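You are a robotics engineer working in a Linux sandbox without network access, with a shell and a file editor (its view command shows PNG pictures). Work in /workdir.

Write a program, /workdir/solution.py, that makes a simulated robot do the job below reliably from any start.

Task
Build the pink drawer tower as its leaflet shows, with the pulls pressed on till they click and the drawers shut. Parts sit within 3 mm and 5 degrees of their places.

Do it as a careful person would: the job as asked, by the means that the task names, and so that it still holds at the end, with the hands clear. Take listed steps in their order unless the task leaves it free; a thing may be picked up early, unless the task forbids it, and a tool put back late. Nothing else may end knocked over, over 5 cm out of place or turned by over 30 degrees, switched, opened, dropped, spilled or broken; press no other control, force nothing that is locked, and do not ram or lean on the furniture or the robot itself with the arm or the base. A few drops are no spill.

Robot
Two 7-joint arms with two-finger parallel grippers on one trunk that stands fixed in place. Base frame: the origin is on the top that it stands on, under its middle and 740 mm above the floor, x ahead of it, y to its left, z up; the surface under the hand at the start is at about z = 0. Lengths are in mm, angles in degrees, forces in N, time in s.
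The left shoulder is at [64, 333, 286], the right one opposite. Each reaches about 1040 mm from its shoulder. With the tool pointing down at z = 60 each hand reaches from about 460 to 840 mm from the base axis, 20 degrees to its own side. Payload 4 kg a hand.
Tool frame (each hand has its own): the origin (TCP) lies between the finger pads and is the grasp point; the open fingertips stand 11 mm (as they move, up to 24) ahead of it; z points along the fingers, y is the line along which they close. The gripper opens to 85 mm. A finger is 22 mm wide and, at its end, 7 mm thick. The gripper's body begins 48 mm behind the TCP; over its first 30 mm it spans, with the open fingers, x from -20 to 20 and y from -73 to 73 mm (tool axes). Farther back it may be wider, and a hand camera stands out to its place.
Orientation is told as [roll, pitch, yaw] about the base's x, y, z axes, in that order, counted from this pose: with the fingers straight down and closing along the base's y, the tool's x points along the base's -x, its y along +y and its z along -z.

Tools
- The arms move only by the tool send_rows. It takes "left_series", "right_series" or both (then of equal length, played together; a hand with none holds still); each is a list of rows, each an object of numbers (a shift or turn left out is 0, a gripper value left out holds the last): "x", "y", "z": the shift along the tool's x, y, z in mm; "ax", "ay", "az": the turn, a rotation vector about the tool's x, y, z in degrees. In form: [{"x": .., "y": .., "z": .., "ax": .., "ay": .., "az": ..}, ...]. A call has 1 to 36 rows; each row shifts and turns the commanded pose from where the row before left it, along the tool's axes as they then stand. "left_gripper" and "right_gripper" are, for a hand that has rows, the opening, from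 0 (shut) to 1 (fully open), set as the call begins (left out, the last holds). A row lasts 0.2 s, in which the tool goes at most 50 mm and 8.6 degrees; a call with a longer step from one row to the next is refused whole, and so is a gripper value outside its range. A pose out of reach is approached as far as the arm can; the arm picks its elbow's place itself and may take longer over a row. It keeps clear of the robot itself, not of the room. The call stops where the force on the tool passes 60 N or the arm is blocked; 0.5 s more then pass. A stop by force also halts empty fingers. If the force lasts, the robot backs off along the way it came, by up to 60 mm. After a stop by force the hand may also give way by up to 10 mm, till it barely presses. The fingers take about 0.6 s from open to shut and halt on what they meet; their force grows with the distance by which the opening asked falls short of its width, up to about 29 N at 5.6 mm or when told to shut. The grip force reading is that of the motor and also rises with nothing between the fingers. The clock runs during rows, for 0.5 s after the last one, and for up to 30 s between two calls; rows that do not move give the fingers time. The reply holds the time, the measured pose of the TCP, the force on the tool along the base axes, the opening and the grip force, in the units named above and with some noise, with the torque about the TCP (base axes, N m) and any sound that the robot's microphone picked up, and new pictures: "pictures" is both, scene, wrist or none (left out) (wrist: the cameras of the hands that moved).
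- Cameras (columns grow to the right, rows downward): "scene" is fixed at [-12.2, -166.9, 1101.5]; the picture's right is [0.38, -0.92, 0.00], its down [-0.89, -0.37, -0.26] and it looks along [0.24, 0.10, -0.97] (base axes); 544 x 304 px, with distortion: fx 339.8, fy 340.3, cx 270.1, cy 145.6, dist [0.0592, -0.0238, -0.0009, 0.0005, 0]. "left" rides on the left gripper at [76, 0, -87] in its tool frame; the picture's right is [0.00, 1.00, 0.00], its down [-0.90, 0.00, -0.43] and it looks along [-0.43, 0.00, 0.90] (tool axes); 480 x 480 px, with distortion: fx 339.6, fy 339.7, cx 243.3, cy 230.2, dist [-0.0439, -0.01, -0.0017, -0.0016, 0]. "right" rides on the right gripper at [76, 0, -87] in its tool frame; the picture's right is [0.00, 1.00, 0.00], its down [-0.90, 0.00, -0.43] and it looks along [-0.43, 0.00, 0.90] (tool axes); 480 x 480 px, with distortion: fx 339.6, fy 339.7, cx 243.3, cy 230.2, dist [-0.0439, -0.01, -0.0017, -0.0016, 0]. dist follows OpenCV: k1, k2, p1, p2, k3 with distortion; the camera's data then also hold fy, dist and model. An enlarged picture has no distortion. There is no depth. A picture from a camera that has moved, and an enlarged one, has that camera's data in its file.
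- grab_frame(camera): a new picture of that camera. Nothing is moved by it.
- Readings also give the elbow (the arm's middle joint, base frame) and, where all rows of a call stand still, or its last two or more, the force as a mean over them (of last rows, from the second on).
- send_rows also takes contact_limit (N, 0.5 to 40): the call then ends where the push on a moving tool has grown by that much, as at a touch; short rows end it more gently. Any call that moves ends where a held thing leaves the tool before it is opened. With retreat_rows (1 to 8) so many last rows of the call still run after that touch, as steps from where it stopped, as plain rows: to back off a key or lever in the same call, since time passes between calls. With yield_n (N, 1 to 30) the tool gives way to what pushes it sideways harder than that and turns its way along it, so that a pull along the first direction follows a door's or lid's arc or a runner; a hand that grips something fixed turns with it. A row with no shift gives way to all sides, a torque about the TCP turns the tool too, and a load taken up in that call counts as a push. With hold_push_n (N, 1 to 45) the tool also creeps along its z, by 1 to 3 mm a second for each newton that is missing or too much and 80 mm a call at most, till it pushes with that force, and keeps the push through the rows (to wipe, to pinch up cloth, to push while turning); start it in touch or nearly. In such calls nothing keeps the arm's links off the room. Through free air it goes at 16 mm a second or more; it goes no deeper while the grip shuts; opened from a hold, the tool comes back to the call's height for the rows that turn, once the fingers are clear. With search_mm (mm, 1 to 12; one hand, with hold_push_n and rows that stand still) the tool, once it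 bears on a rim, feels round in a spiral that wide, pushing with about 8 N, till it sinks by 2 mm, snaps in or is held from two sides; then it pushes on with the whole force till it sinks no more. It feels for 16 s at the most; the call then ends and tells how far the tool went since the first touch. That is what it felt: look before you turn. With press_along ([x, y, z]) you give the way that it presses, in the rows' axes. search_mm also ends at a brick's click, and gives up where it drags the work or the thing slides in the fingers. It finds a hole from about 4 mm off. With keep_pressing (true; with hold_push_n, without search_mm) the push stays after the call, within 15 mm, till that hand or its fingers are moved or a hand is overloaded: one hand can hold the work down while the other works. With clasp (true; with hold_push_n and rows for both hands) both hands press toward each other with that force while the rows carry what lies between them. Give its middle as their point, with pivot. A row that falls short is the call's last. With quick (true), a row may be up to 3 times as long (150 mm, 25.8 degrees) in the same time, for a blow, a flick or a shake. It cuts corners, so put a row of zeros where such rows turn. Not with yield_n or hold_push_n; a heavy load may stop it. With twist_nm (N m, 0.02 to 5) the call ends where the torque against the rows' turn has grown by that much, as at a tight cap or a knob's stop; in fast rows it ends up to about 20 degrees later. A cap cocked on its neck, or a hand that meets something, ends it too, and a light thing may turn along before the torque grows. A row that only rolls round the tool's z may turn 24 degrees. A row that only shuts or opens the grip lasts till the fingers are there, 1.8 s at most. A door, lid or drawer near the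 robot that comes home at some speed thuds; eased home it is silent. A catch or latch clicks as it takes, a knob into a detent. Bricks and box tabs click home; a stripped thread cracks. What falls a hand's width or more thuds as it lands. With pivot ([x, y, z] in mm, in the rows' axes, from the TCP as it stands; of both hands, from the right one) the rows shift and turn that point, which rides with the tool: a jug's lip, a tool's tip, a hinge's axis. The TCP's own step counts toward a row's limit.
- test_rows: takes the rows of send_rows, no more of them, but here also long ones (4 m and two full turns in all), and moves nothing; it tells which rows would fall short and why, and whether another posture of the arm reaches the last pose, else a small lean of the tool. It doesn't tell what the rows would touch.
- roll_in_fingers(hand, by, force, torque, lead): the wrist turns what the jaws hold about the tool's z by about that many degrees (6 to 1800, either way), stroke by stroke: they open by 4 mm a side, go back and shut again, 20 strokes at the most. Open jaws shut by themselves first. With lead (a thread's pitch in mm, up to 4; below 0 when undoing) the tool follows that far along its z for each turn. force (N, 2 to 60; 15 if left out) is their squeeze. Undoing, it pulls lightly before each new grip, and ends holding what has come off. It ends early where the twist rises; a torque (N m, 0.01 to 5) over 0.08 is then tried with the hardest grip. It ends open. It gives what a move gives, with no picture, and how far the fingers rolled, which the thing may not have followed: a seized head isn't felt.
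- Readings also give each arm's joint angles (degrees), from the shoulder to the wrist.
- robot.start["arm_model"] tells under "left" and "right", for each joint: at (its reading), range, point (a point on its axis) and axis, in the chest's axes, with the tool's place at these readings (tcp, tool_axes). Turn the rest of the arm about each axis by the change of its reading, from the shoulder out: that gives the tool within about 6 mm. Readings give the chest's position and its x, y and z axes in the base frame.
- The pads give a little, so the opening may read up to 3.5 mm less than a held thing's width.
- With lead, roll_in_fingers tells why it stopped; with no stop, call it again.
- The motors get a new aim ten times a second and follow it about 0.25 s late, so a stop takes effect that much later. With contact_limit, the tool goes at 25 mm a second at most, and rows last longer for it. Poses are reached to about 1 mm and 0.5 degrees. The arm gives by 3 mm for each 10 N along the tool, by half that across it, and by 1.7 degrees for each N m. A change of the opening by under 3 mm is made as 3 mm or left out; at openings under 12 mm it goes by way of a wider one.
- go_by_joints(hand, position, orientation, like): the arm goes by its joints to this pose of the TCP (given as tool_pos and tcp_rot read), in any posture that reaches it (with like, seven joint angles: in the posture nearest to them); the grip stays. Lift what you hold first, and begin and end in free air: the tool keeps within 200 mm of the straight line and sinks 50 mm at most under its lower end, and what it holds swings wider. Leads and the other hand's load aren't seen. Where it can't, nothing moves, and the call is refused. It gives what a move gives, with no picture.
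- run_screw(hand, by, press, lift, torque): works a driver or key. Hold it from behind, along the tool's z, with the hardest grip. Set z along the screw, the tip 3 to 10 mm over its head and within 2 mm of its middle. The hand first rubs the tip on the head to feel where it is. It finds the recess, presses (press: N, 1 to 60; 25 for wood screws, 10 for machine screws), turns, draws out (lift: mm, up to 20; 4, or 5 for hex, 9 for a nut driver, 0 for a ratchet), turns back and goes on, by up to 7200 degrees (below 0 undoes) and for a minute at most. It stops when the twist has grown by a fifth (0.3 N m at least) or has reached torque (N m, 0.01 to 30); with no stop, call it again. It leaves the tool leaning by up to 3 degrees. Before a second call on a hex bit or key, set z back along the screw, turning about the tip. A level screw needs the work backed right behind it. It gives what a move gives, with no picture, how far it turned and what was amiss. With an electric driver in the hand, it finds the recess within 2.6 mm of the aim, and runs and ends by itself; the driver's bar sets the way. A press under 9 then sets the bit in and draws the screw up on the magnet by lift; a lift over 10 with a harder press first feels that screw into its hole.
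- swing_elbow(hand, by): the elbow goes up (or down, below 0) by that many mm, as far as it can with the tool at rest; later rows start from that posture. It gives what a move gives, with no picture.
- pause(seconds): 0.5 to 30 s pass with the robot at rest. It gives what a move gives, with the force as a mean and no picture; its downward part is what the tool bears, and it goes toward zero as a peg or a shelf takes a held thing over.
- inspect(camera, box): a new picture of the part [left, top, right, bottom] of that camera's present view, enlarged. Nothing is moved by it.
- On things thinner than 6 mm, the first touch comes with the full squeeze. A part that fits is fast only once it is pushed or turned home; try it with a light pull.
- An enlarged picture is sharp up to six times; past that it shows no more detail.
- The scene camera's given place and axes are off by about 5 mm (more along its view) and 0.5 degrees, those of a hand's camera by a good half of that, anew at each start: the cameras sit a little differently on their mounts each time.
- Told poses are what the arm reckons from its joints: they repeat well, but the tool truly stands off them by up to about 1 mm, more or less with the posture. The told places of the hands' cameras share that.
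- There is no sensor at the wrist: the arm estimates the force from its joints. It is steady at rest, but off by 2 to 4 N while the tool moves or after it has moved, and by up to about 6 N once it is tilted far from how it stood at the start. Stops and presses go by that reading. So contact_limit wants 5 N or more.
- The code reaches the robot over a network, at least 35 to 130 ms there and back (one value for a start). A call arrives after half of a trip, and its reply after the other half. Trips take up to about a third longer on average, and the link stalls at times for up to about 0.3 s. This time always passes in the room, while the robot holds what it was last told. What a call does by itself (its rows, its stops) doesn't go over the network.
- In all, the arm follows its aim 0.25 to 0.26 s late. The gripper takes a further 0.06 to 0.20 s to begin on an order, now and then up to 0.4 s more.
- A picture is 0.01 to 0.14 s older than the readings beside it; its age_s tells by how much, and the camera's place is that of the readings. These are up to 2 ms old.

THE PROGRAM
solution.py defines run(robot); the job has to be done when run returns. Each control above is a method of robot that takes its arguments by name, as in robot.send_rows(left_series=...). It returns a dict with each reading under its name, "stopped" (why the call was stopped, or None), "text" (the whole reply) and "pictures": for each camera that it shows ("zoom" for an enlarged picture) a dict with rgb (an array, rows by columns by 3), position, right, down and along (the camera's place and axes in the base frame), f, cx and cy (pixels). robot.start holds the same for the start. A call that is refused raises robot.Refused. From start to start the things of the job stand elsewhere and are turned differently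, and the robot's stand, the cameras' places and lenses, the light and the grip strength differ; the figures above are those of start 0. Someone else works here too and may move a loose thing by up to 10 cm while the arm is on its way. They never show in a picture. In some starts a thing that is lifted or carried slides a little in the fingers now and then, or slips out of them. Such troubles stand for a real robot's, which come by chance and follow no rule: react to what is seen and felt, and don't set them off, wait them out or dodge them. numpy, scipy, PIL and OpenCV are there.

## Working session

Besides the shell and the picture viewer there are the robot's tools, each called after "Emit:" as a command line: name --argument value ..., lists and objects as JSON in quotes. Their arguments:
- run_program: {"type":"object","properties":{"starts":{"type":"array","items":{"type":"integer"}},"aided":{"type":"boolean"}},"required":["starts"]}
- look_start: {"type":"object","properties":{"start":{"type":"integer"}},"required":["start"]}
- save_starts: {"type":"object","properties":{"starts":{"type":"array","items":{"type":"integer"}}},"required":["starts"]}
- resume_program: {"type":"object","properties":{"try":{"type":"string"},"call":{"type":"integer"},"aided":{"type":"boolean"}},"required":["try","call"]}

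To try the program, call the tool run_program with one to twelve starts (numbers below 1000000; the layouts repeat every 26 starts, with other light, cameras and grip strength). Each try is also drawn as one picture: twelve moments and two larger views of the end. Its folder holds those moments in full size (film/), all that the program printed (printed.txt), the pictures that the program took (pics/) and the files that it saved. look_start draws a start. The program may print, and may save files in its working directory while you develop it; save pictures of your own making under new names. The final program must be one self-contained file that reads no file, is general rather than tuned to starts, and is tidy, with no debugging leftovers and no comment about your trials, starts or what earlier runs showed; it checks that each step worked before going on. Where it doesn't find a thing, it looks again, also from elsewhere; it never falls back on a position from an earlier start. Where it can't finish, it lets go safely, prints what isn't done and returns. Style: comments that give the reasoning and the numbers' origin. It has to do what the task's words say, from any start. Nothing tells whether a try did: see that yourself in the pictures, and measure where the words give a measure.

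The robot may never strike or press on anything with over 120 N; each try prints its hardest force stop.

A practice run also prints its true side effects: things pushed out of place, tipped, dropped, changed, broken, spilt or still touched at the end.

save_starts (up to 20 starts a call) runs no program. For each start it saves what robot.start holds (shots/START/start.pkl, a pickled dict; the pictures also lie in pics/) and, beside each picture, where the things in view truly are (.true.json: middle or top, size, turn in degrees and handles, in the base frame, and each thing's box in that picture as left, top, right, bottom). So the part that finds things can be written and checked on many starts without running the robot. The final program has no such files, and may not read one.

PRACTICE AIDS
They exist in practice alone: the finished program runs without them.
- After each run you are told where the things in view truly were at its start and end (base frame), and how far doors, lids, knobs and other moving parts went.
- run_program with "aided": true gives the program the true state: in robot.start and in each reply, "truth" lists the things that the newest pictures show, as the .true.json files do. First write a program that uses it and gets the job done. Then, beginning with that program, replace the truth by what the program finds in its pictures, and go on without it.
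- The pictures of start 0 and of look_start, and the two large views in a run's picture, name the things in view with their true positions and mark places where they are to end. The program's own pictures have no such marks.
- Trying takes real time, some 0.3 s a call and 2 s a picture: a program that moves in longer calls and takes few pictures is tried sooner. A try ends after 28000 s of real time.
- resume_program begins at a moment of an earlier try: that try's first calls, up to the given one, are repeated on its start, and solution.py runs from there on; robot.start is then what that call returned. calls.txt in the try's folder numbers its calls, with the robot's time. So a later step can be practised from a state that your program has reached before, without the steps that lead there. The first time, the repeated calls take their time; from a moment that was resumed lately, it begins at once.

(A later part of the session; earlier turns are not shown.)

```bash
cd /workdir && cat src/55_grips.py src/60_travel.py
```

```text
# ------------------------------------------------------------------ choosing a grip

# Where a part can be pinched: a frame whose y is the closing line, the half sizes of what lies between the pads,
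# and a bonus for holding it near its middle.
PINCHES = dict(
    base=[(flat(0, 54.5, 13), (11, 1.5, 5), 0)],
    wall=[(flat(0, 0, 17, 90), (19, 6, 17), 0)],
    drawer=[(flat(0, -52.6, 22), (11, 1.4, 8), 0), (flat(0, 52.6, 22), (11, 1.4, 8), -0.1), (flat(0, 0, 18, 90), (19, 38, 12), 0)]
    + [(flat(k * 36.6, y, 22, 90), (11, 1.4, 8), -0.2) for k in (-1, 1) for y in (-18, 18)],
    divider=[(flat(0, 0, 17), (15, 1.5, 8), 0)],
    shelf=[(flat(k * 37.75, 0, 4, 90), (15, 13.25, 4), 0) for k in (-1, 1)]
    + [(flat(0, -46.25, 4), (11, 9.75, 4), -0.2), (flat(0, 44.25, 4), (11, 11.75, 4), -0.3)],
    top=[(flat(0, -4.5, 11), (11, 9.2, 5), 0), (flat(0, 21.2, 11), (11, 34.8, 5), -0.1), (flat(0, -49.2, 11), (15, 6.8, 5), -0.4)],
    pull=[(flat(0, -1, 5.25, 90), (6.5, 13, 5.25), 0), (flat(0, -5, 5.25), (5, 10.5, 5.25), -0.2)],
    cup=[(flat(0, 0, 36, yaw), (2, 21, 12), 0) for yaw in range(0, 180, 30)])

# Poorer pinches for parts that have fallen over: a frame and half sizes as above, and the spots (x, z) in that frame to which
# a corner of the pads may reach. Those that close along a part's length let the hand turn it upright; the others only move it.
MAKESHIFTS = dict(
    wall=[(flat(0, y, 41), (1, 3, 6.5), (-4.5, 4.5), (3, 5, 7, 9)) for y in (-PEG_Y, PEG_Y)]
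    + [(shift(z=17) @ turn(X, 90), (6, 17, 19), (-4, 4), (-11, 11))],
    divider=[(flat(0, 0, 12.5, 90), (1.3, 34.5, 12.5), (-0.4, 0.4), (-11, 5, 7, 9, 11)),
             (shift(z=12.5) @ turn(X, 90), (15, 12.5, 1.3), (-11, 11), (-0.4, 0.4))],
    cup=[(flat(0, 0, 24, 90), (2, 21, 24), (-14, -8, 8, 14), (-12, -6, 0, 6, 12))])


def opening_for(width):
    """5 mm of air on either side; under 12 mm the fingers would first swing wider."""
    return float(np.clip(width + 10, 14, 85))


@functools.cache
def finger_points(opening):
    boxes = finger_boxes(opening)
    slim = boxes[:, 1, 2] > tip_ahead(opening) - 20
    return np.vstack([skin(boxes[slim], 4), skin(boxes[~slim], 9)])


WRIST_POINTS = skin(WRIST_BOXES, 16)


@dataclasses.dataclass
class Grips:
    """Tool poses in a part's frame, each with the width gripped and a cost that grows as the pads' area shrinks."""
    poses: np.ndarray
    widths: np.ndarray
    costs: np.ndarray

    @staticmethod
    def of(rows):
        return Grips(*map(np.array, zip(*rows)))


def face_points(half_x, half_z):
    return np.stack(np.meshgrid(np.linspace(-half_x, half_x, 21), [0], np.linspace(-half_z, half_z, 21)), -1).reshape(-1, 3)


def proper_grips(kind):
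    """The pads lie flat whichever way the tool leans about the closing line."""
    for frame, (half_x, half_y, half_z), bonus in PINCHES[kind]:
        face, full = face_points(half_x, half_z), min(1, 11 / half_x) * min(1, 9 / half_z)
        offsets = dict(pull=np.arange(-12, 13, 2), cup=[0]).get(kind, [0, 11 - half_x, half_x - 11] if half_x > 11 else [0])
        for lean, side, offset in itertools.product(np.arange(0, 360, 7.5), (0, 180), offsets):
            tool = turn(Y, lean) @ DOWN @ turn(Z, side) @ shift(offset)
            local = apply(inv(tool), face)
            depths = local[abs(local[:, 0]) <= 11, 2]
            for tip in np.arange(min(depths.max(), depths.min() + 20), depths.min() + 3.5, -max(0.8, half_z / 8)):
                share = np.sum(depths <= tip) / len(face) / full
                if share > 0.22:
                    yield frame @ tool @ shift(z=tip - tip_ahead(2 * half_y)), 2 * half_y, 0.01 * abs(offset) - bonus - np.log(min(share, 1))


def makeshift_grips(kind):
    for frame, (half_x, half_y, half_z), xs, zs in MAKESHIFTS.get(kind, []):
        for lean, side, edge, x, z in itertools.product(np.arange(0, 360, 7.5), (0, 180), (-11, 11), xs, zs):
            tip = shift(x, 0, z) @ turn(Y, lean) @ DOWN @ turn(Z, side) @ shift(edge)
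            local = apply(inv(tip), face_points(half_x, half_z))
            area = 4 * half_x * half_z * np.mean((abs(local[:, 0]) <= 11) & (abs(local[:, 2] + 15) <= 15))
            if area > 2.5:
                yield frame @ tip @ shift(z=-tip_ahead(2 * half_y)), 2 * half_y, 3 + 0.5 * np.log(200 / area)


@functools.cache
def grips_of(kind, makeshift=False):
    return Grips.of([*proper_grips(kind), *(makeshift_grips(kind) if makeshift else ())])


def rough_grips(part):
    """Grips across a small part's outline, however it lies; it may turn in them, so they only serve to get it into the open."""
    hull = apply(part.pose, part.shape.hull)
    for yaw, pitch, cant in itertools.product(range(0, 360, 15), (0, -20, 20), (0, -15, 15)):
        tool = shift(*hull.mean(0)) @ tool_at(yaw, pitch) @ turn(X, cant)
        local = apply(inv(tool), hull)
        width, middle = 2.0 * round(np.ptp(local[:, 1]) / 2), (local[:, 1].min() + local[:, 1].max()) / 2
        for offset, tip in itertools.product((0, -5, 5), (6, 4, 2, 0)):
            yield inv(part.pose) @ tool @ shift(offset, middle, tip - tip_ahead(width)), width, 3 + (abs(offset) - tip + width) / 10


def lean_of(tools):
    return np.degrees(np.arccos(np.clip(-tools[..., 2, 2], -1, 1)))


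def drawn_back(tools):
    """The tool poses 25 mm back along the way that fingers come to a part: from above, but parallel to their pads."""
    across, out = tools[..., :3, 1], tools.copy()
    out[..., :3, 3] += 25 * unit(Z - across * across[..., 2:])
    return out


def room_costs(world, part, pose, grips, widths):
    """How well a hand can come to a part at some pose with each grip.
    Infinite where it would come within 1.5 mm of something; less room than 4, 10 or 25 mm costs a little."""
    tools, around = pose @ grips, world.terrain(pose[:3, 3], 330, 1.0, [part])
    cost, back = np.where(lean_of(tools) < 61, (lean_of(tools) / 35) ** 2, np.inf), drawn_back(tools)
    ways = unit((back - tools)[:, :3, 3])
    _, firsts, groups = np.unique(np.c_[widths, np.round(12 * ways)], axis=0, return_index=True, return_inverse=True)
    for group, first in enumerate(firsts):
        shut, apart = finger_points(widths[first]), finger_points(opening_for(widths[first]))
        # The part itself is mapped as the fingers meet it, and raised out of the map's floor.
        level = shift(z=400) @ turn(unit(np.cross(ways[first], Z)), np.degrees(np.arccos(min(1, ways[first, 2])))) @ shift(*-pose[:3, 3])
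        itself = Terrain([(level @ pose, part.shape.boxes)], (0, 0), 150, 1.0)
        tests = [(around, tools, shut[shut[:, 2] > shut[:, 2].max() - 1], 1.5, 0.8, np.inf), (itself, level @ tools, apart, 1.5, 0.8, np.inf),
                 (around, tools, apart, 1.5, 0.8, np.inf), (around, tools, shut, 1.5, 0.8, np.inf), (around, tools, WRIST_POINTS, 8, 6, np.inf),
                 (around, tools, apart, 4, 0.8, 0.4), (around, tools, apart, 10, 0.8, 0.15), (around, tools, WRIST_POINTS, 25, 20, 0.4)]
        if ways[first, 2] < 0.995:
            tests += [(around, back, apart, 1.5, 0.8, np.inf), (around, back, WRIST_POINTS, 8, 6, np.inf)]
        for terrain, poses, points, margin, air, fine in tests:
            open_ones = np.flatnonzero((groups.ravel() == group) & np.isfinite(cost))
            for some in np.array_split(open_ones, len(open_ones) // 300 + 1):
                cost[some] += np.where(terrain.headroom(poses[some], points, margin) < air, fine, 0)
    return cost


def reach_cost(world, arm, tools):
    """Infinite for poses out of the arm's reach, there or 50 mm higher; being near a joint's end costs a little."""
    _, first, back = np.unique(np.round(tools.reshape(-1, 16) / ([0.01, 0.01, 0.01, 12] * 4)), axis=0, return_index=True, return_inverse=True)
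    room = np.minimum(*(world.reach(arm, shift(z=z) @ tools[first])[1] for z in (0, 50)))[back.ravel()]
    return np.where(room > 4, 0.8 * np.maximum(1 - room / 20, 0) ** 2, np.inf)


def grip_costs(world, part, pose, grips, fit=True):
    """For each arm and each grip: the cost of holding the part at this pose. Only the grips that are `fit` are tried."""
    costs = np.full((2, len(grips.poses)), np.inf)
    some = np.flatnonzero(fit & (lean_of(pose @ grips.poses) < 61))
    room = room_costs(world, part, pose, grips.poses[some], grips.widths[some])
    some, room = some[np.isfinite(room)], room[np.isfinite(room)]
    if len(some):
        costs[:, some] = [room + reach_cost(world, arm, pose @ grips.poses[some]) for arm in world.rig.arms]
    return costs


class Seat:
    """Where a part is to go: `place` in the frame of the part `host`, or on the table if that is None.
    It meets its guides `entry` mm above, and belongs to a `step` of the leaflet."""

    def __init__(self, place, host=None, entry=0.0, step=None):
        self.place, self.host, self.entry, self.step = place, host, entry, step

    @property
    def goal(self):
        return self.host.pose @ self.place if self.host else self.place

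    def miss(self, pose):
        """The shift and the turn by which a pose is off."""
        return six_of(inv(self.goal) @ pose)


@dataclasses.dataclass
class Plan:
    """Which arm takes which part by which grip (the tool's pose on the part), and to which seat."""
    arm: Arm
    part: Part
    grip: np.ndarray
    width: float
    seat: Seat
    cost: float


def plan_move(world, part, grips, seats, stops=(), shunned=()):
    """The first move on a part's best way to one of the seats, or None. On the way it may be laid down at up to two
    of the stops and be taken anew. Grips like those of the `shunned` plans cost more."""
    fit = bool(stops) | np.any([lean_of(seat.goal @ grips.poses) < 61 for seat in seats], axis=0)
    here = grip_costs(world, part, part.pose, grips, fit) + grips.costs
    if np.isinf(here).all():
        return None
    for old in (plan for plan in shunned if plan.part is part):
        alike = (np.einsum('nij,ij->n', grips.poses[:, :3, :3], old.grip[:3, :3]) > 2.8) & (grips.widths == old.width)
        here[world.rig.arms.index(old.arm)] += 1.5 * alike
    fit = bool(stops) | np.isfinite(here).any(0)
    # A poor grip counts twice at a seat, where the part has to keep its place in the fingers.
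    ends = ways = [(seat, grip_costs(world, part, seat.goal, grips, fit) + grips.costs * (grips.costs > 2)) for seat in seats]
    halts = [(stop, grip_costs(world, part, stop.goal, grips)) for stop in stops]
    for _ in range(2):
        onward = np.min([costs for _, costs in ways], axis=0) + grips.costs
        ways = ends + [(stop, costs + 2 + (costs + onward).min()) for stop, costs in halts]
    seat, total = min(((seat, here + costs) for seat, costs in ways), key=lambda way: way[1].min())
    side, k = np.unravel_index(total.argmin(), total.shape)
    return Plan(world.rig.arms[side], part, grips.poses[k], grips.widths[k], seat, total.min()) if np.isfinite(total.min()) else None


# ------------------------------------------------------------------ getting about


class Pilot:
    """Moves the arms through free air."""

    def __init__(self, world):
        self.world, self.rig, self.parked = world, world.rig, set()

    def unfold(self):
        """Draws each hand up and back along its own arm, where the way must be free, and sets its elbow upright."""
        for arm in self.rig.arms:
            bearing, radius, z = arm.chain.polar(arm.aim)
            arm.slide(25 * Z)
            arm.line(arm.chain.at_polar(arm.aim, bearing, min(radius, 330), 400))
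        for arm in self.rig.arms:
            goal = arm.aim @ turn(Z, -arm.chain.handed * arm.chain.solve([arm.aim])[0][0, 6])
            self.take_posture(arm, goal, arm.chain.solve([goal])[0][0])
            self.parked.add(arm)

    def take_posture(self, arm, pose, q):
        angles = Rotation.from_matrix((pose @ DOWN)[:3, :3]).as_euler('xyz', degrees=True)
        with contextlib.suppress(self.rig.robot.Refused):
            self.rig.call('go_by_joints', hand=arm.name, position=pose[:3, 3].tolist(), orientation=angles.tolist(), like=q.tolist())
        arm.aim = arm.pose

    def route(self, arm, goal, terrain):
        """The lowest way to the goal that keeps well over everything: up, round the shoulder and down.
        A long way also keeps 70 mm over the table, for someone may have moved a part into it."""
        chain, start, points = arm.chain, arm.aim, arm.points
        snug = min(2, *terrain.headroom([start, goal], points, 4)) - 1

        def clear(poses, margin, air):
            q, room = self.world.reach(arm, poses)
            return room.min() > min(1, room[0] - 1) and np.all(abs(np.diff(q[:, 6])) < 60) and terrain.headroom(poses, points, margin).min() >= air

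        straight = [start] + between(start, goal, 12, 5)
        if norm(rotvec(inv(start) @ goal)) < 25 and len(straight) < 16 and clear(straight, 8, arm.air - 7):
            return between(start, goal, 25, 7)
        ends = chain.polar(start), chain.polar(goal)
        least = max(pose[2, 3] + max(0, 70 - apply(pose, points)[:, 2].min()) for pose in (start, goal))
        for margin, (rise, draw) in itertools.product((24, 12, 4), self.DETOURS):
            height = least + rise
            a, b = (chain.at_polar(pose, bearing, radius + np.clip(400 - radius, -draw, draw), height)
                    for pose, (bearing, radius, _) in zip((start, goal), ends))
            if terrain.headroom([a, b], points, margin).min() < arm.air or self.world.reach(arm, [a, b])[1].min() < 1:
                continue
            across = chain.swing(a, b, arm.joints[6])
            # Slanting legs begin with a lift, to come out from between the neighbours.
            up, down = (between(p, shift(z=min(40, height - p[2, 3])) @ p, 25, 7) for p in (start, goal))
            up, down = up + between(up[-1], a, 25, 7), down + between(down[-1], b, 25, 7)
            if clear([a] + across, margin, arm.air) and clear([start] + up, 4, snug) and clear([goal] + down, 4, snug):
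                return up + across + down[::-1] + [goal]
        return None

    DETOURS = sorted(itertools.product((0, 30, 70, 120, 190, 270), (0, 70, 160, 300)), key=lambda d: d[0] + 0.6 * d[1])

    @staticmethod
    def gap(spines, others):
        """The air between two arms."""
        return spatial.cKDTree(others.reshape(-1, 3)).query(spines.reshape(-1, 3))[0].min() - 110

    def make_way(self, arm, poses):
        """Parks the other arm high, near its own shoulder and as far as may be from these poses of `arm`."""
        other = self.rig.other(arm)
        spines = arm.chain.spine(arm.chain.solve(poses)[0])
        air = self.gap(spines, other.chain.spine(other.joints))
        if other in self.parked and air > 50:
            return
        terrain, side = self.world.terrain(), np.sign(other.chain.shoulder[1])
        spots = np.array([other.chain.at_polar(tool_at(side * bearing + 180 + roll, 0), side * bearing, radius, 420)
                          for bearing in range(-50, 110, 10) for radius in (290, 380) for roll in (-90, 0, 90)])
        q, room = self.world.reach(other, spots)
        worth = np.array([min(self.gap(spines, spine), 220) for spine in other.chain.spine(q)]) - 0.1 * abs(q - other.joints).max(1)
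        fit = (room > 10) & (terrain.headroom(spots, other.points, 24) > 30)
        for k in [k for k in np.argsort(-worth) if fit[k] and worth[k] > -10][:12]:
            path = self.route(other, spots[k], terrain)
            if path and self.gap(other.chain.spine(other.chain.solve(path)[0]), arm.chain.spine(arm.joints)) > 0:
                self.follow(other, path)
                self.parked.add(other)
                return
        if air < 10:
            raise Setback('the other arm has nowhere to go')

    def safe_run(self, arm, postures, poses):
        """For each posture: through how many of the poses the elbow stays high and off the walls, and the joints off their ends."""
        q = arm.chain.track(postures, poses).reshape(-1, 7)
        least = min(14, self.world.elbow_room(arm, arm.joints)[0] - 2)
        sideways = abs(np.sin(np.radians(q[:, 1])) * np.sin(np.radians(q[:, 2])))
        safe = (self.world.elbow_room(arm, q) > least) & (arm.chain.slack(q) > 1) & (sideways < 0.3)
        return np.cumprod(safe.reshape(-1, len(poses)), axis=1).sum(1)

    def follow(self, arm, path, beyond=()):
        """Goes along a path, and on the way sets the elbow anew before it drifts too far.
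        The last posture also serves for the poses `beyond`."""
        poses, fresh = path + list(beyond), False
        while poses:
            run = self.safe_run(arm, arm.joints, poses)[0]
            if run < min(len(poses), 6) and not fresh:
                postures = arm.chain.postures(arm.aim)
                postures = postures[self.world.elbow_room(arm, postures) > 14]
                runs, fresh = self.safe_run(arm, postures, poses) if len(postures) else [0], True
                if max(runs) > run:
                    self.take_posture(arm, arm.aim, postures[np.argmax(runs)])
                continue
            ahead = len(poses) - len(beyond)
            if ahead == 0 and (run == len(poses) or fresh):
                break
            if run == 0:
                raise Setback(f'the {arm.name} elbow has no room')
            leg = poses[:min(ahead, run if run == len(poses) else max(1, run - 2))]
            stopped = arm.send(leg)
            miss = six_of(inv(arm.pose) @ leg[-1])
            if stopped or norm(miss[:3]) > 5 or norm(miss[3:]) > 3:
                arm.aim = arm.pose
                raise Setback(f'the {arm.name} arm did not arrive: {stopped}')
            poses, fresh = poses[len(leg):], False

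    def go(self, arm, goal, then=None):
        """Takes the arm to a pose in free air, from which it may go straight on to the pose `then`."""
        path = self.route(arm, goal, self.world.terrain())
        if path is None:
            raise Setback(f'no way for the {arm.name} arm')
        beyond = [] if then is None else between(goal, then, norm((then - goal)[:3, 3]) / 2.5 + 1, 180)
        self.make_way(arm, [arm.aim] + path + beyond)
        self.parked.discard(arm)
        self.follow(arm, path, beyond)

    def above(self, arm, pose, least=25.0):
        """The pose raised till the hand and its load are in free air."""
        terrain = self.world.terrain(pose[:3, 3], 360, 2.0)
        rises = [max(least, arm.air + 1 - terrain.headroom(pose, arm.points, margin)[0]) for margin in (12, 6, 2)]
        return shift(z=next((r for r in rises if r < 140), 70)) @ pose

    def view(self, arms, target, distance, turned=None, unlike=(), slant=0.0):
        """Takes a hand camera to where it sees the target clear of the fingers, from about `distance` and `slant` degrees
        off the vertical. The hand is turned as `turned` if that can be, and otherwise than the poses `unlike`."""
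        terrain, choices = self.world.terrain(), []
        for arm in arms:
            tools = [tool_at(heading, pitch) for heading in range(0, 360, 20) for pitch in (-20, -8, 2, 14, 32, 50)]
            bonus = [0] * len(tools) + [3] * (turned is not None)
            tools = np.array(tools + [turned] * (turned is not None))
            sight = tools[:, :3, :3] @ arm.camera[:3, :3] @ unit([0, -0.2, 1])
            cost = 2.5 * (np.arccos(np.clip(-sight[:, 2], -1, 1)) - np.radians(slant)) ** 2 + (lean_of(tools) / 60) ** 2 - bonus
            for pose in unlike:
                cost += np.maximum(tools[:, :3, 0] @ pose[:3, 0] + 0.4, 0) ** 2
            for stretch in (1, 1.25, 1.55, 0.85):
                poses = tools.copy()
                poses[:, :3, 3] = target - stretch * distance * sight - tools[:, :3, :3] @ arm.camera[:3, 3]
                q, room = self.world.reach(arm, poses)
                total = cost + 3 * abs(np.log(stretch)) + abs(q - arm.joints).max(1) / 500 + np.maximum(1 - room / 25, 0)
                total += 0.4 * (terrain.headroom(poses, arm.points, 24) < 20) + 0.3 * (arm in self.parked)
                fit = (room > 6) & (sight[:, 2] < -0.7) & (terrain.headroom(poses, arm.points, 12) > arm.air)
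                choices += [(c, arm, pose) for c, pose in zip(total[fit], poses[fit])]
        for _, arm, pose in sorted(choices, key=lambda c: c[0])[:8]:
            with contextlib.suppress(Setback):
                self.go(arm, pose)
                return arm
        return None
```

```bash
cd /workdir && cat src/65_survey.py src/66_track.py
```

```text
# ------------------------------------------------------------------ the first look round


def look_at(arm, points):
    """A picture of these points, enlarged if they fill only part of the view."""
    view = arm.foresee(arm.pose)
    uv = view.project(points)
    least = max(40, 40 * view.f[0] / norm(points.mean(0) - view.pose[:3, 3]))  # over 6 pixels to the mm, bevels blur the edges
    middle, half = (uv.min(0) + uv.max(0)) / 2, max(np.ptp(uv, axis=0).max() / 2 + 10, least)
    if half > 170:
        return arm.snap()
    middle = np.clip(middle, half, arm.sample.size - half - 1)
    return arm.snap(np.r_[middle - half, middle + half])


def around(part, margin=12.0):
    return apply(part.pose, corners((part.shape.bounds + np.outer([-1, 1], [margin, margin, 0]))[None])[0])


class Scout:
    """Finds the parts and keeps track of them."""

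    PITCH, HEIGHT = 170.0, 420.0  # pictures from this height and this far apart show each spot steeply about three times

    def __init__(self, pilot):
        self.pilot, self.world, self.rig = pilot, pilot.world, pilot.rig
        self.nodes = np.array([(x, y, 0) for x in 140 + self.PITCH * np.arange(4) for y in self.PITCH * np.arange(-5, 6)])

    def tour(self, nodes):
        """Pictures of these spots, each arm taking those on its side."""
        pictures = []
        for arm in sorted(self.rig.arms, key=lambda a: a in self.pilot.parked):
            mine = [n for n in nodes if (n[1] > 0) == (arm.chain.shoulder[1] > 0)]
            while mine:
                node = mine.pop(int(np.argmin([norm(n - arm.aim[:3, 3]) for n in mine])))
                if self.world.relief.near_table(node):
                    looker = self.pilot.view([arm], node, self.HEIGHT) or self.pilot.view([self.rig.other(arm)], node, self.HEIGHT)
                    if looker:
                        pictures.append(looker.snap())
                        self.world.relief.carve(pictures[-1], self.world.parts)
        return pictures

    def missing(self):
        return [kind for kind in KIT if sum(p.kind == kind for p in self.world.parts) < KIT[kind]]

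    def survey(self):
        """Looks round the hands' first places, then round each part found, and farther out while any is missing."""
        world, start = self.world, self.rig.robot.start
        hints, reach, todo = np.array([arm.pose[:3, 3] * [1, 1, 0] for arm in self.rig.arms]), 260, self.nodes
        overviews = [Picture(start['pictures']['scene'])]
        self.pilot.unfold()
        overviews.append(Picture(self.rig.robot.grab_frame(camera='scene')['pictures']['scene']))
        pictures = [arm.snap() for arm in self.rig.arms]
        for picture in overviews + pictures:
            world.relief.carve(picture, [], 2)
        calibrated = False
        while reach < 700:
            near = norm(todo[:, None] - hints).min(1) < reach
            fresh, todo = self.tour(todo[near]), todo[~near]
            pictures += fresh
            if fresh and not calibrated:
                calibrated = self.calibrate_both(pictures)
            if fresh and calibrated:
                # A part that was first seen at the edge of a picture is measured again from the better views.
                world.parts = [p for p in world.parts if confirm(p, pictures, 6.0) and p.match > 0.5]
                world.parts += search(self.missing(), pictures, world.parts)
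                log('found', collections.Counter(p.kind for p in world.parts))  # dev
            if not fresh and not self.missing():
                break
            hints = np.array([p.middle * [1, 1, 0] for p in world.parts] or hints)
            reach = 150 if fresh else reach + self.PITCH
        for part in world.parts:
            part.pose = fit_resting(part, best_views(pictures, part, 3), world.solids([part])).pose
        world.relief = Relief(self.rig)
        for picture in overviews:
            world.relief.carve(picture, [], 5)
        self.add_holders(pictures)
        for picture in pictures:
            world.relief.carve(picture, [p for p in world.parts if p.kind != 'rack'])
        for part in world.parts:
            world.relief.clear_under(part)
        log_world(world)  # dev

    def add_holders(self, pictures):
        """Notes the wooden rack under each wall that stands in one, and the board round the dividers."""
        world = self.world
        walls, dividers = ([p for p in world.loose if p.kind == kind and np.allclose(p.pose[2], RESTS[kind][0][2], atol=0.7)]
                           for kind in ('wall', 'divider'))
        racks = [Part('rack', flat(*p.pose[:2, 3], 0, yaw_of(p.pose))) for p in walls]
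        world.parts += [rack for rack in racks if not any(norm(rack.middle - p.middle) < 4 for p in world.parts if p.kind == 'rack')]
        boards = [p.solid for p in world.parts if p.kind == 'board']
        if any(all(box_distance(apply(inv(pose), d.pose[None, :3, 3]), boxes) > 0 for pose, boxes in boards) for d in dividers):
            world.parts.append(find_board(dividers, pictures))

    def calibrate_both(self, pictures):
        """Calibrates the hands' cameras on the plates that the pictures show; till then two views may differ by 12 mm."""
        plates = search(['base', 'shelf', 'top'], pictures, [], doubt=14.0)
        if not (plates and all(self.calibrate(arm, plates) for arm in self.rig.arms)):
            return False
        for picture in pictures:
            picture.mount = picture.arm.mount
        return True

    def calibrate(self, arm, plates):
        """Finds how the camera really sits on the hand, from views of one plate with the hand turned four ways."""
        for plate in sorted(plates, key=lambda p: abs(arm.chain.polar(p.pose)[1] - 430) + abs(p.pose[0, 3] - 320))[:3]:
            pictures, poses = [], []
            while len(poses) < 4 and self.pilot.view([arm], plate.middle, 230, unlike=poses):
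                poses.append(arm.pose)
                pictures.append(look_at(arm, around(plate, 15)))
            trials = [[fit_resting(p, [picture], reach=12, play=(6, 0.5), count=2) for picture in pictures] for p in turnings(plate)[::2]]
            fits = [f for f in max(trials, key=lambda t: sum(map(merit, t))) if f.match > 0.45]
            log('calibrate', arm.name, plate.kind, [round(sum(map(merit, t))) for t in trials], [round(float(f.match), 2) for f in fits])  # dev
            if len(fits) >= 3:
                mount, plate.pose = fit_mount(fits)
                for picture in pictures:
                    picture.mount = mount
                proof = fit_resting(plate, pictures, reach=3, play=(0.3, 0.1))
                log('  mount', np.round(six_of(mount), 2), 'plate', np.round(six_of(plate.pose), 2), round(proof.match, 2))  # dev
                if proof.match > 0.5:
                    arm.mount = mount
                    return True
        return False


# ------------------------------------------------------------------ close looks

# The share of a part's edges that a close look finds: over SURE if it is there, and over CLEAR only if it also lies as supposed.
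SURE, CLEAR = 0.4, 0.58


class Watch:
    """Measures parts from near by, and finds again those that have gone."""

    def __init__(self, scout):
        self.scout, self.pilot, self.world, self.rig = scout, scout.pilot, scout.world, scout.rig

    def lookout(self, arm, tool, parts, least, spot):
        """Takes the hand, turned as `tool`, to a place near that pose and at least so much higher,
        from which the parts' edges best tell where the `spot` is."""
        terrain, pose, others = self.world.terrain(tool[:3, 3], 500, 2.0), parts[0].pose, self.world.solids(parts)
        away = unit((tool[:3, :3] @ [-1, 0, -0.3]) * [1, 1, 0])
        back = unit(Z - tool[:3, 2])
        offsets = np.array([a * away + b * np.cross(Z, away) + c * back / back[2]
                            for a in (-35, 0, 35, 70, 105) for b in (-80, -40, 0, 40, 80) for c in least + np.array([0, 40, 85])])
        poses = np.array([shift(*offset) @ tool for offset in offsets])
        fit = (terrain.headroom(poses, arm.points, 6) > arm.air - 3) & (self.world.reach(arm, poses)[1] > 3)
        doubts = []
        for offset, at in zip(offsets[fit], poses[fit]):
            o = Outline(members_of(parts, pose), pose, arm.foresee(at), others)
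            J = o.gradient(pose, flat(*spot))
            # An edge that is far from the spot tells less: the part may lean, and the camera's errors grow across its view.
            trust = 0.5 * o.firmness / (1 + (norm(apply(pose, o.points) - spot) / 50) ** 2)
            H = J.T * trust @ J + np.diag(1 / np.square([5, 5, 2, 0.5, 0.5, 5]))
            # A degree of turn counts as a millimetre, and the arm errs by about 1 mm in 500 on its way from there.
            doubts.append(np.diag(np.linalg.inv(H)) @ [1, 1, 0.3, 0, 0, 1] + (norm(offset) / 500) ** 2)
        for k in np.argsort(doubts)[:3]:
            log('    lookout', np.round(offsets[fit][k]), round(doubts[k] ** 0.5, 2))  # dev
            with contextlib.suppress(Setback):
                return self.pilot.go(arm, poses[fit][k], tool)
        self.pilot.go(arm, self.pilot.above(arm, tool, least + 30), tool)

    def refit(self, part, pictures, loose=False):
        """The best fit of close pictures to a part that lies as it did, or nearly so if it is `loose`."""
        others = self.world.solids([part])
        angle = 24 if part.kind == 'pull' else 6
        fits = [fit_resting(p, pictures, others, 8, angle, (4, 15) if loose else (0.6, 0.2), 2) for p in turnings(part)]
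        fit = max(fits, key=merit)
        log_fit('see_' + part.kind, fit)  # dev
        log('    merits', [round(merit(f)) for f in fits], 'moved', np.round(six_of(inv(part.pose) @ fit.pose), 1))  # dev
        return fit

    def study(self, part, arms=None):
        """Two close looks from different sides, which tell how a part lies even if it leans on something or has fallen over."""
        pictures, poses, arms = [], [], arms or self.rig.free_arms
        while len(poses) < 2:
            arm = self.pilot.view(arms, part.middle, 150 + part.shape.radius, unlike=poses, slant=18)
            if arm is None:
                break
            arms = [arm]
            poses.append(arm.pose)
            pictures.append(look_at(arm, around(part)))
        if not pictures:
            return False
        fit = self.refit(part, pictures, loose=True)
        odd = fit.match < CLEAR and fit_any(part, pictures, self.world.known([part]))
        if odd:  # dev
            log_fit('any_' + part.kind, odd)  # dev
            log('    NOTE any', round(fit.merit), round(odd.merit), np.round(odd.pose[2], 2))  # dev
        if odd and odd.merit > 1.2 * fit.merit and odd.match > fit.match:
            fit = odd
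        if fit.match > SURE:
            part.pose = fit.pose
            part.pose = settled(part, self.world.floor(part))
        return fit.match > SURE

    def examine(self, part, arm, tool):
        """A look at a part on the way to taking it."""
        self.lookout(arm, tool, [part], 70, part.middle)
        fit = self.refit(part, [look_at(arm, around(part))])
        if fit.match > SURE:
            part.pose = fit.pose
        elif not self.study(part, [arm]):
            part.lost = True
            raise Setback(f'a {part.kind} is not where it was')

    def recount(self, pictures):
        """Checks the loose parts that the pictures should show, and looks in them for all that are lost."""
        world = self.world
        for part in [p for p in world.loose if p.kind in KIT and len(best_views(pictures, p, 2)) == 2]:
            fit = fit_resting(part, best_views(pictures, part, 2), world.solids([part]))
            part.lost = fit.seen > 2 * part.shape.radius and fit.match < 0.3
            log('    NOTE recount', part.kind, round(fit.match, 2)) if part.lost else None  # dev
        for found in search({p.kind for p in world.parts if p.lost}, pictures, [p for p in world.known() if p.kind in KIT], rests=ALL_RESTS):
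            part = min((p for p in world.parts if p.lost and p.kind == found.kind), key=lambda p: norm(p.middle - found.middle), default=None)
            if part:
                log('  refound', part.kind, np.round(six_of(part.pose)), '->', np.round(six_of(found.pose)))  # dev
                part.pose, part.lost = found.pose, False
        self.scout.add_holders(pictures)

    def refind(self, part):
        """Looks for a part that isn't where it was: near by first, then all over the table."""
        world, pictures = self.world, []
        centre = np.r_[part.middle[:2], 0]
        nodes = sorted(self.scout.nodes, key=lambda n: norm(n - centre))
        for spots in ([centre, centre], nodes[:4], nodes[4:12], nodes[12:]):
            poses, fresh = [], []
            for spot in filter(world.relief.near_table, spots):
                arm = self.pilot.view(self.rig.free_arms, spot, 380, unlike=poses[-1:], slant=10)
                if arm:
                    poses.append(arm.pose)
                    fresh.append(arm.snap())
            pictures += fresh
            if fresh:
                self.recount(pictures)
            if part.lost and fresh:  # it may lean on something, or lie on the tower
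                part.pose = shift(*(centre - part.middle)) @ part.pose
                fit = fit_any(part, best_views(pictures, part, 2), world.known(), 120)
                part.pose, part.lost = (fit.pose, False) if fit else (part.pose, True)
                log('    NOTE stray', fit and (round(fit.match, 2), np.round(six_of(fit.pose))))  # dev
            part.lost = part.lost or not self.study(part)
            if not part.lost:
                return
        raise Setback(f'a {part.kind} is nowhere to be seen')

    def in_hand(self, arm, least=0.0):
        """Measures how the held part sits; a change of less than `least` mm and degrees is taken for the picture's error.
        The pads leave it free only to slide between them and to turn about their line."""
        part, prior, others = arm.held, arm.pose @ arm.grasp, self.world.solids()
        picture = look_at(arm, apply(prior, corners(part.shape.bounds[None] + [[-10], [10]])[0]))
        picture.blinds = arm.blinds(arm.pose, load=False)
        pads = arm.pose @ shift(z=tip_ahead(arm.width) - 8)

        def trial(by, spread, spans, count):
            start = shift(*pads[:3, :3] @ by) @ prior
            return best_fit(part.members, start, [picture], spread, others, shift(*pads[:3, :3] @ by) @ pads, spans, count)

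        fit = trial([0, 0, 0], (3, 1, 3, 1, 5, 1), {0: (1, 1), 1: (1.5, 0.75), 2: (1, 1)}, 2)
        y = np.clip(apply(inv(pads) @ fit.pose @ inv(prior), pads[:3, 3])[1], -1.5, 1.5)
        # Things behind the part have edges too, so the less likely a slide, the better it has to fit. Most go straight down.
        for gain, by, spread, spans in (
                (0.02, [0, y, 8], (2, 0.6, 10, 1, 3, 1), {0: (3, 1), 2: (11, 1), 4: (4, 2)}),
                (0.05, [0, y, 0], (4, 0.6, 4, 1, 6, 1), {0: (8, 1), 2: (8, 1), 4: (12, 2)}),
                (0.10, [0, y, 0], (9, 0.6, 9, 1, 15, 1), {0: (24, 1.5), 2: (18, 1.5), 4: (28, 3)})):
            if gain < 0.1 or fit.match < SURE:
                slid = trial(by, spread, spans, 4)
                fit = slid if slid.match > fit.match + gain else fit
        change = six_of(inv(pads) @ fit.pose @ inv(prior) @ pads)
        log_fit('hand_' + part.kind, fit)  # dev
        log('    slid', np.round(change, 2))  # dev
        if fit.match > 0.25 and abs(change).max() > least:
            arm.grasp = inv(arm.pose) @ fit.pose

    def frame(self):
        """The tower's uppermost pink parts. All have a little play, so those lower down tell less about the next seat."""
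        return [p for p in self.world.tower if p.shape.colour == 'pink'][-3:]

    def locate(self, pictures):
        """Measures where the tower stands now; it is light and slides at any touch."""
        base, frame = self.world.tower[0], self.frame()
        level = flat(*base.pose[:2, 3], 0, yaw_of(base.pose))
        fit = best_fit(members_of(frame, base.pose), level, pictures, (8, 8, 1, 0.25, 0.25, 8), self.world.solids(frame),
                       level @ shift(z=frame[-1].middle[2]), {0: (9, 1.5), 1: (9, 1.5), 5: (6, 1)})
        log_fit('tower', fit)  # dev
        log('    tower moved', np.round(six_of(inv(base.pose @ shift(z=frame[-1].middle[2])) @ fit.pose @ shift(z=frame[-1].middle[2])), 2))  # dev
        if fit.seen < 80:
            return
        base.lost = fit.match < 0.33
        if base.lost:
            raise Setback('the tower is not where it was')
        self.world.move(base, fit.pose)

    def refind_tower(self):
        """Looks for the tower up to 12 cm and 45 degrees from where it stood."""
        world, base, frame = self.world, self.world.tower[0], self.frame()
        spot = frame[-1].middle
        arm = self.pilot.view(self.rig.free_arms, spot, 330)
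        if arm is None:
            raise Setback('the tower is out of sight')
        members, pictures = members_of(frame, base.pose), [arm.snap()]
        loose = [p for p in world.loose if p.shape.colour == 'pink']
        fits = [best_fit(members, base.pose @ turn(Z, yaw), pictures, (150, 150, 1, 0.25, 0.25, 30), (), shift(*spot),
                         {0: (120, 4), 1: (120, 4), 5: (5, 5)}, 3) for yaw in range(-45, 46, 15)]
        fit = max((f for f in fits if not any(map(Part('base', f.pose).overlaps, loose))), key=merit, default=None)
        if fit is None or fit.match < SURE:
            raise Setback('the tower is nowhere to be seen')
        log_fit('tower', fit)  # dev
        log('    NOTE tower refound', np.round(six_of(inv(base.pose) @ fit.pose), 1))  # dev
        world.move(base, fit.pose)
        base.lost = False

    def measure_drawer(self, drawer, pictures):
        """A drawer may be drawn out, and has a millimetre of play to either side."""
        base = self.world.tower[0]
        riders = [p for p in self.world.riders(drawer) if p in self.world.tower]
        centred = base.pose @ shift(*apply(inv(base.pose), drawer.pose[:3, 3]) * [0, 1, 1])
        fit = best_fit(members_of(riders, drawer.pose), centred, pictures, (0.5, 5, 0.2, 0.1, 0.1, 0.4), self.world.solids(riders),
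                       centred, {1: (10, 1)})
        log_fit('host', fit)  # dev
        log('    drawer at', np.round(six_of(inv(base.pose) @ fit.pose), 2))  # dev
        if fit.match > 0.25:
            self.world.move(drawer, fit.pose)

    def sight(self, arm, seat):
        """Measures the held part and its seat from one place, so that the arm's and the camera's errors cancel."""
        host, spot = seat.host, seat.goal[:3, 3] + seat.entry * Z
        self.lookout(arm, seat.goal @ inv(arm.grasp), [host] if host.kind == 'drawer' else self.frame(), seat.entry + 25, spot)
        self.in_hand(arm)
        pictures = [look_at(arm, np.vstack([around(p) for p in self.frame()]))]
        self.locate(pictures)
        if host.kind == 'drawer':
            self.measure_drawer(host, pictures + [look_at(arm, seat.goal[:3, 3] + corners(np.array([[[-25, -25, 0], [25, 25, 20]]]))[0])])

    def sits(self, arm, part, seat):
        """Whether a picture shows the part in its seat. A plate hides the walls that it would be measured against,
        but its pegs leave it no play: if it lies level and low enough, it tells where the tower is."""
        plate, wide = part.kind in ('shelf', 'top'), [arm.snap()]
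        if not plate:
            self.locate(wide)
        if seat.host.kind == 'drawer':
            self.measure_drawer(seat.host, wide)
        close = [look_at(arm, around(part))] if part.shape.radius < 20 else wide
        reach = 8 if plate else 3
        along = 0.3 if part.kind == 'divider' else reach  # a divider's ends are hidden, and the drawer's sides leave it no play
        fit = best_fit(part.members, seat.goal, close, (along, reach, 2, 2, 2, 3), self.world.solids([part]), seat.goal,
                       {0: (along, 1), 1: (reach, 1)}, 2)
        miss = seat.miss(fit.pose)
        log_fit('check_' + part.kind, fit)  # dev
        log('    CHECK', part.kind, np.round(miss, 2))  # dev
        if fit.match < 0.33 or norm(miss[:3] * [3 / reach, 3 / reach, 1]) > 2.8 or norm(miss[3:]) > 4:
            return False
        shifted = seat.goal @ flat(*miss[:2], 0, miss[5])
        if plate:
            self.world.move(seat.host, shifted @ inv(seat.place))
        part.pose = shifted if part.kind == 'drawer' else seat.goal
        return True

    def check(self, arm, part, seat):
        """Looks whether a part sits in its seat; a doubt gets more looks from other sides."""
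        world, poses = self.world, []
        part.pose, part.seat = seat.goal, seat
        with contextlib.suppress(Setback):
            self.lookout(arm, arm.aim, [part] + [seat.host] * (seat.host.kind == 'drawer'), 25, part.middle)
        while arm:
            with contextlib.suppress(Setback):
                if self.sits(arm, part, seat):
                    return
            poses.append(arm.pose)
            arm = len(poses) < 3 and self.pilot.view(self.rig.free_arms, part.middle, 220, unlike=poses)
        part.seat, world.tower = None, [p for p in world.tower if p is not part]
        part.lost = not self.study(part)
        raise Setback(f'the {part.kind} does not sit right')

    def audit(self, arm):
        """Nothing holds the uppermost walls down, so a knock may have taken one off."""
        for wall in [p for p in self.frame() if p.kind == 'wall' and self.world.floor(p) < p.top - 12]:
            self.check(arm, wall, wall.seat)

    def face(self, drawer):
        """Measures a drawer from the front, for the parts above hide it."""
        base = self.world.tower[0]
        arm = self.pilot.view(self.rig.arms, apply(drawer.pose, [0, -60, 20]), 220, tool_at(yaw_of(base.pose) + 90, -22))
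        if arm:
            picture = arm.snap()
            self.locate([picture])
            self.measure_drawer(drawer, [picture])
```

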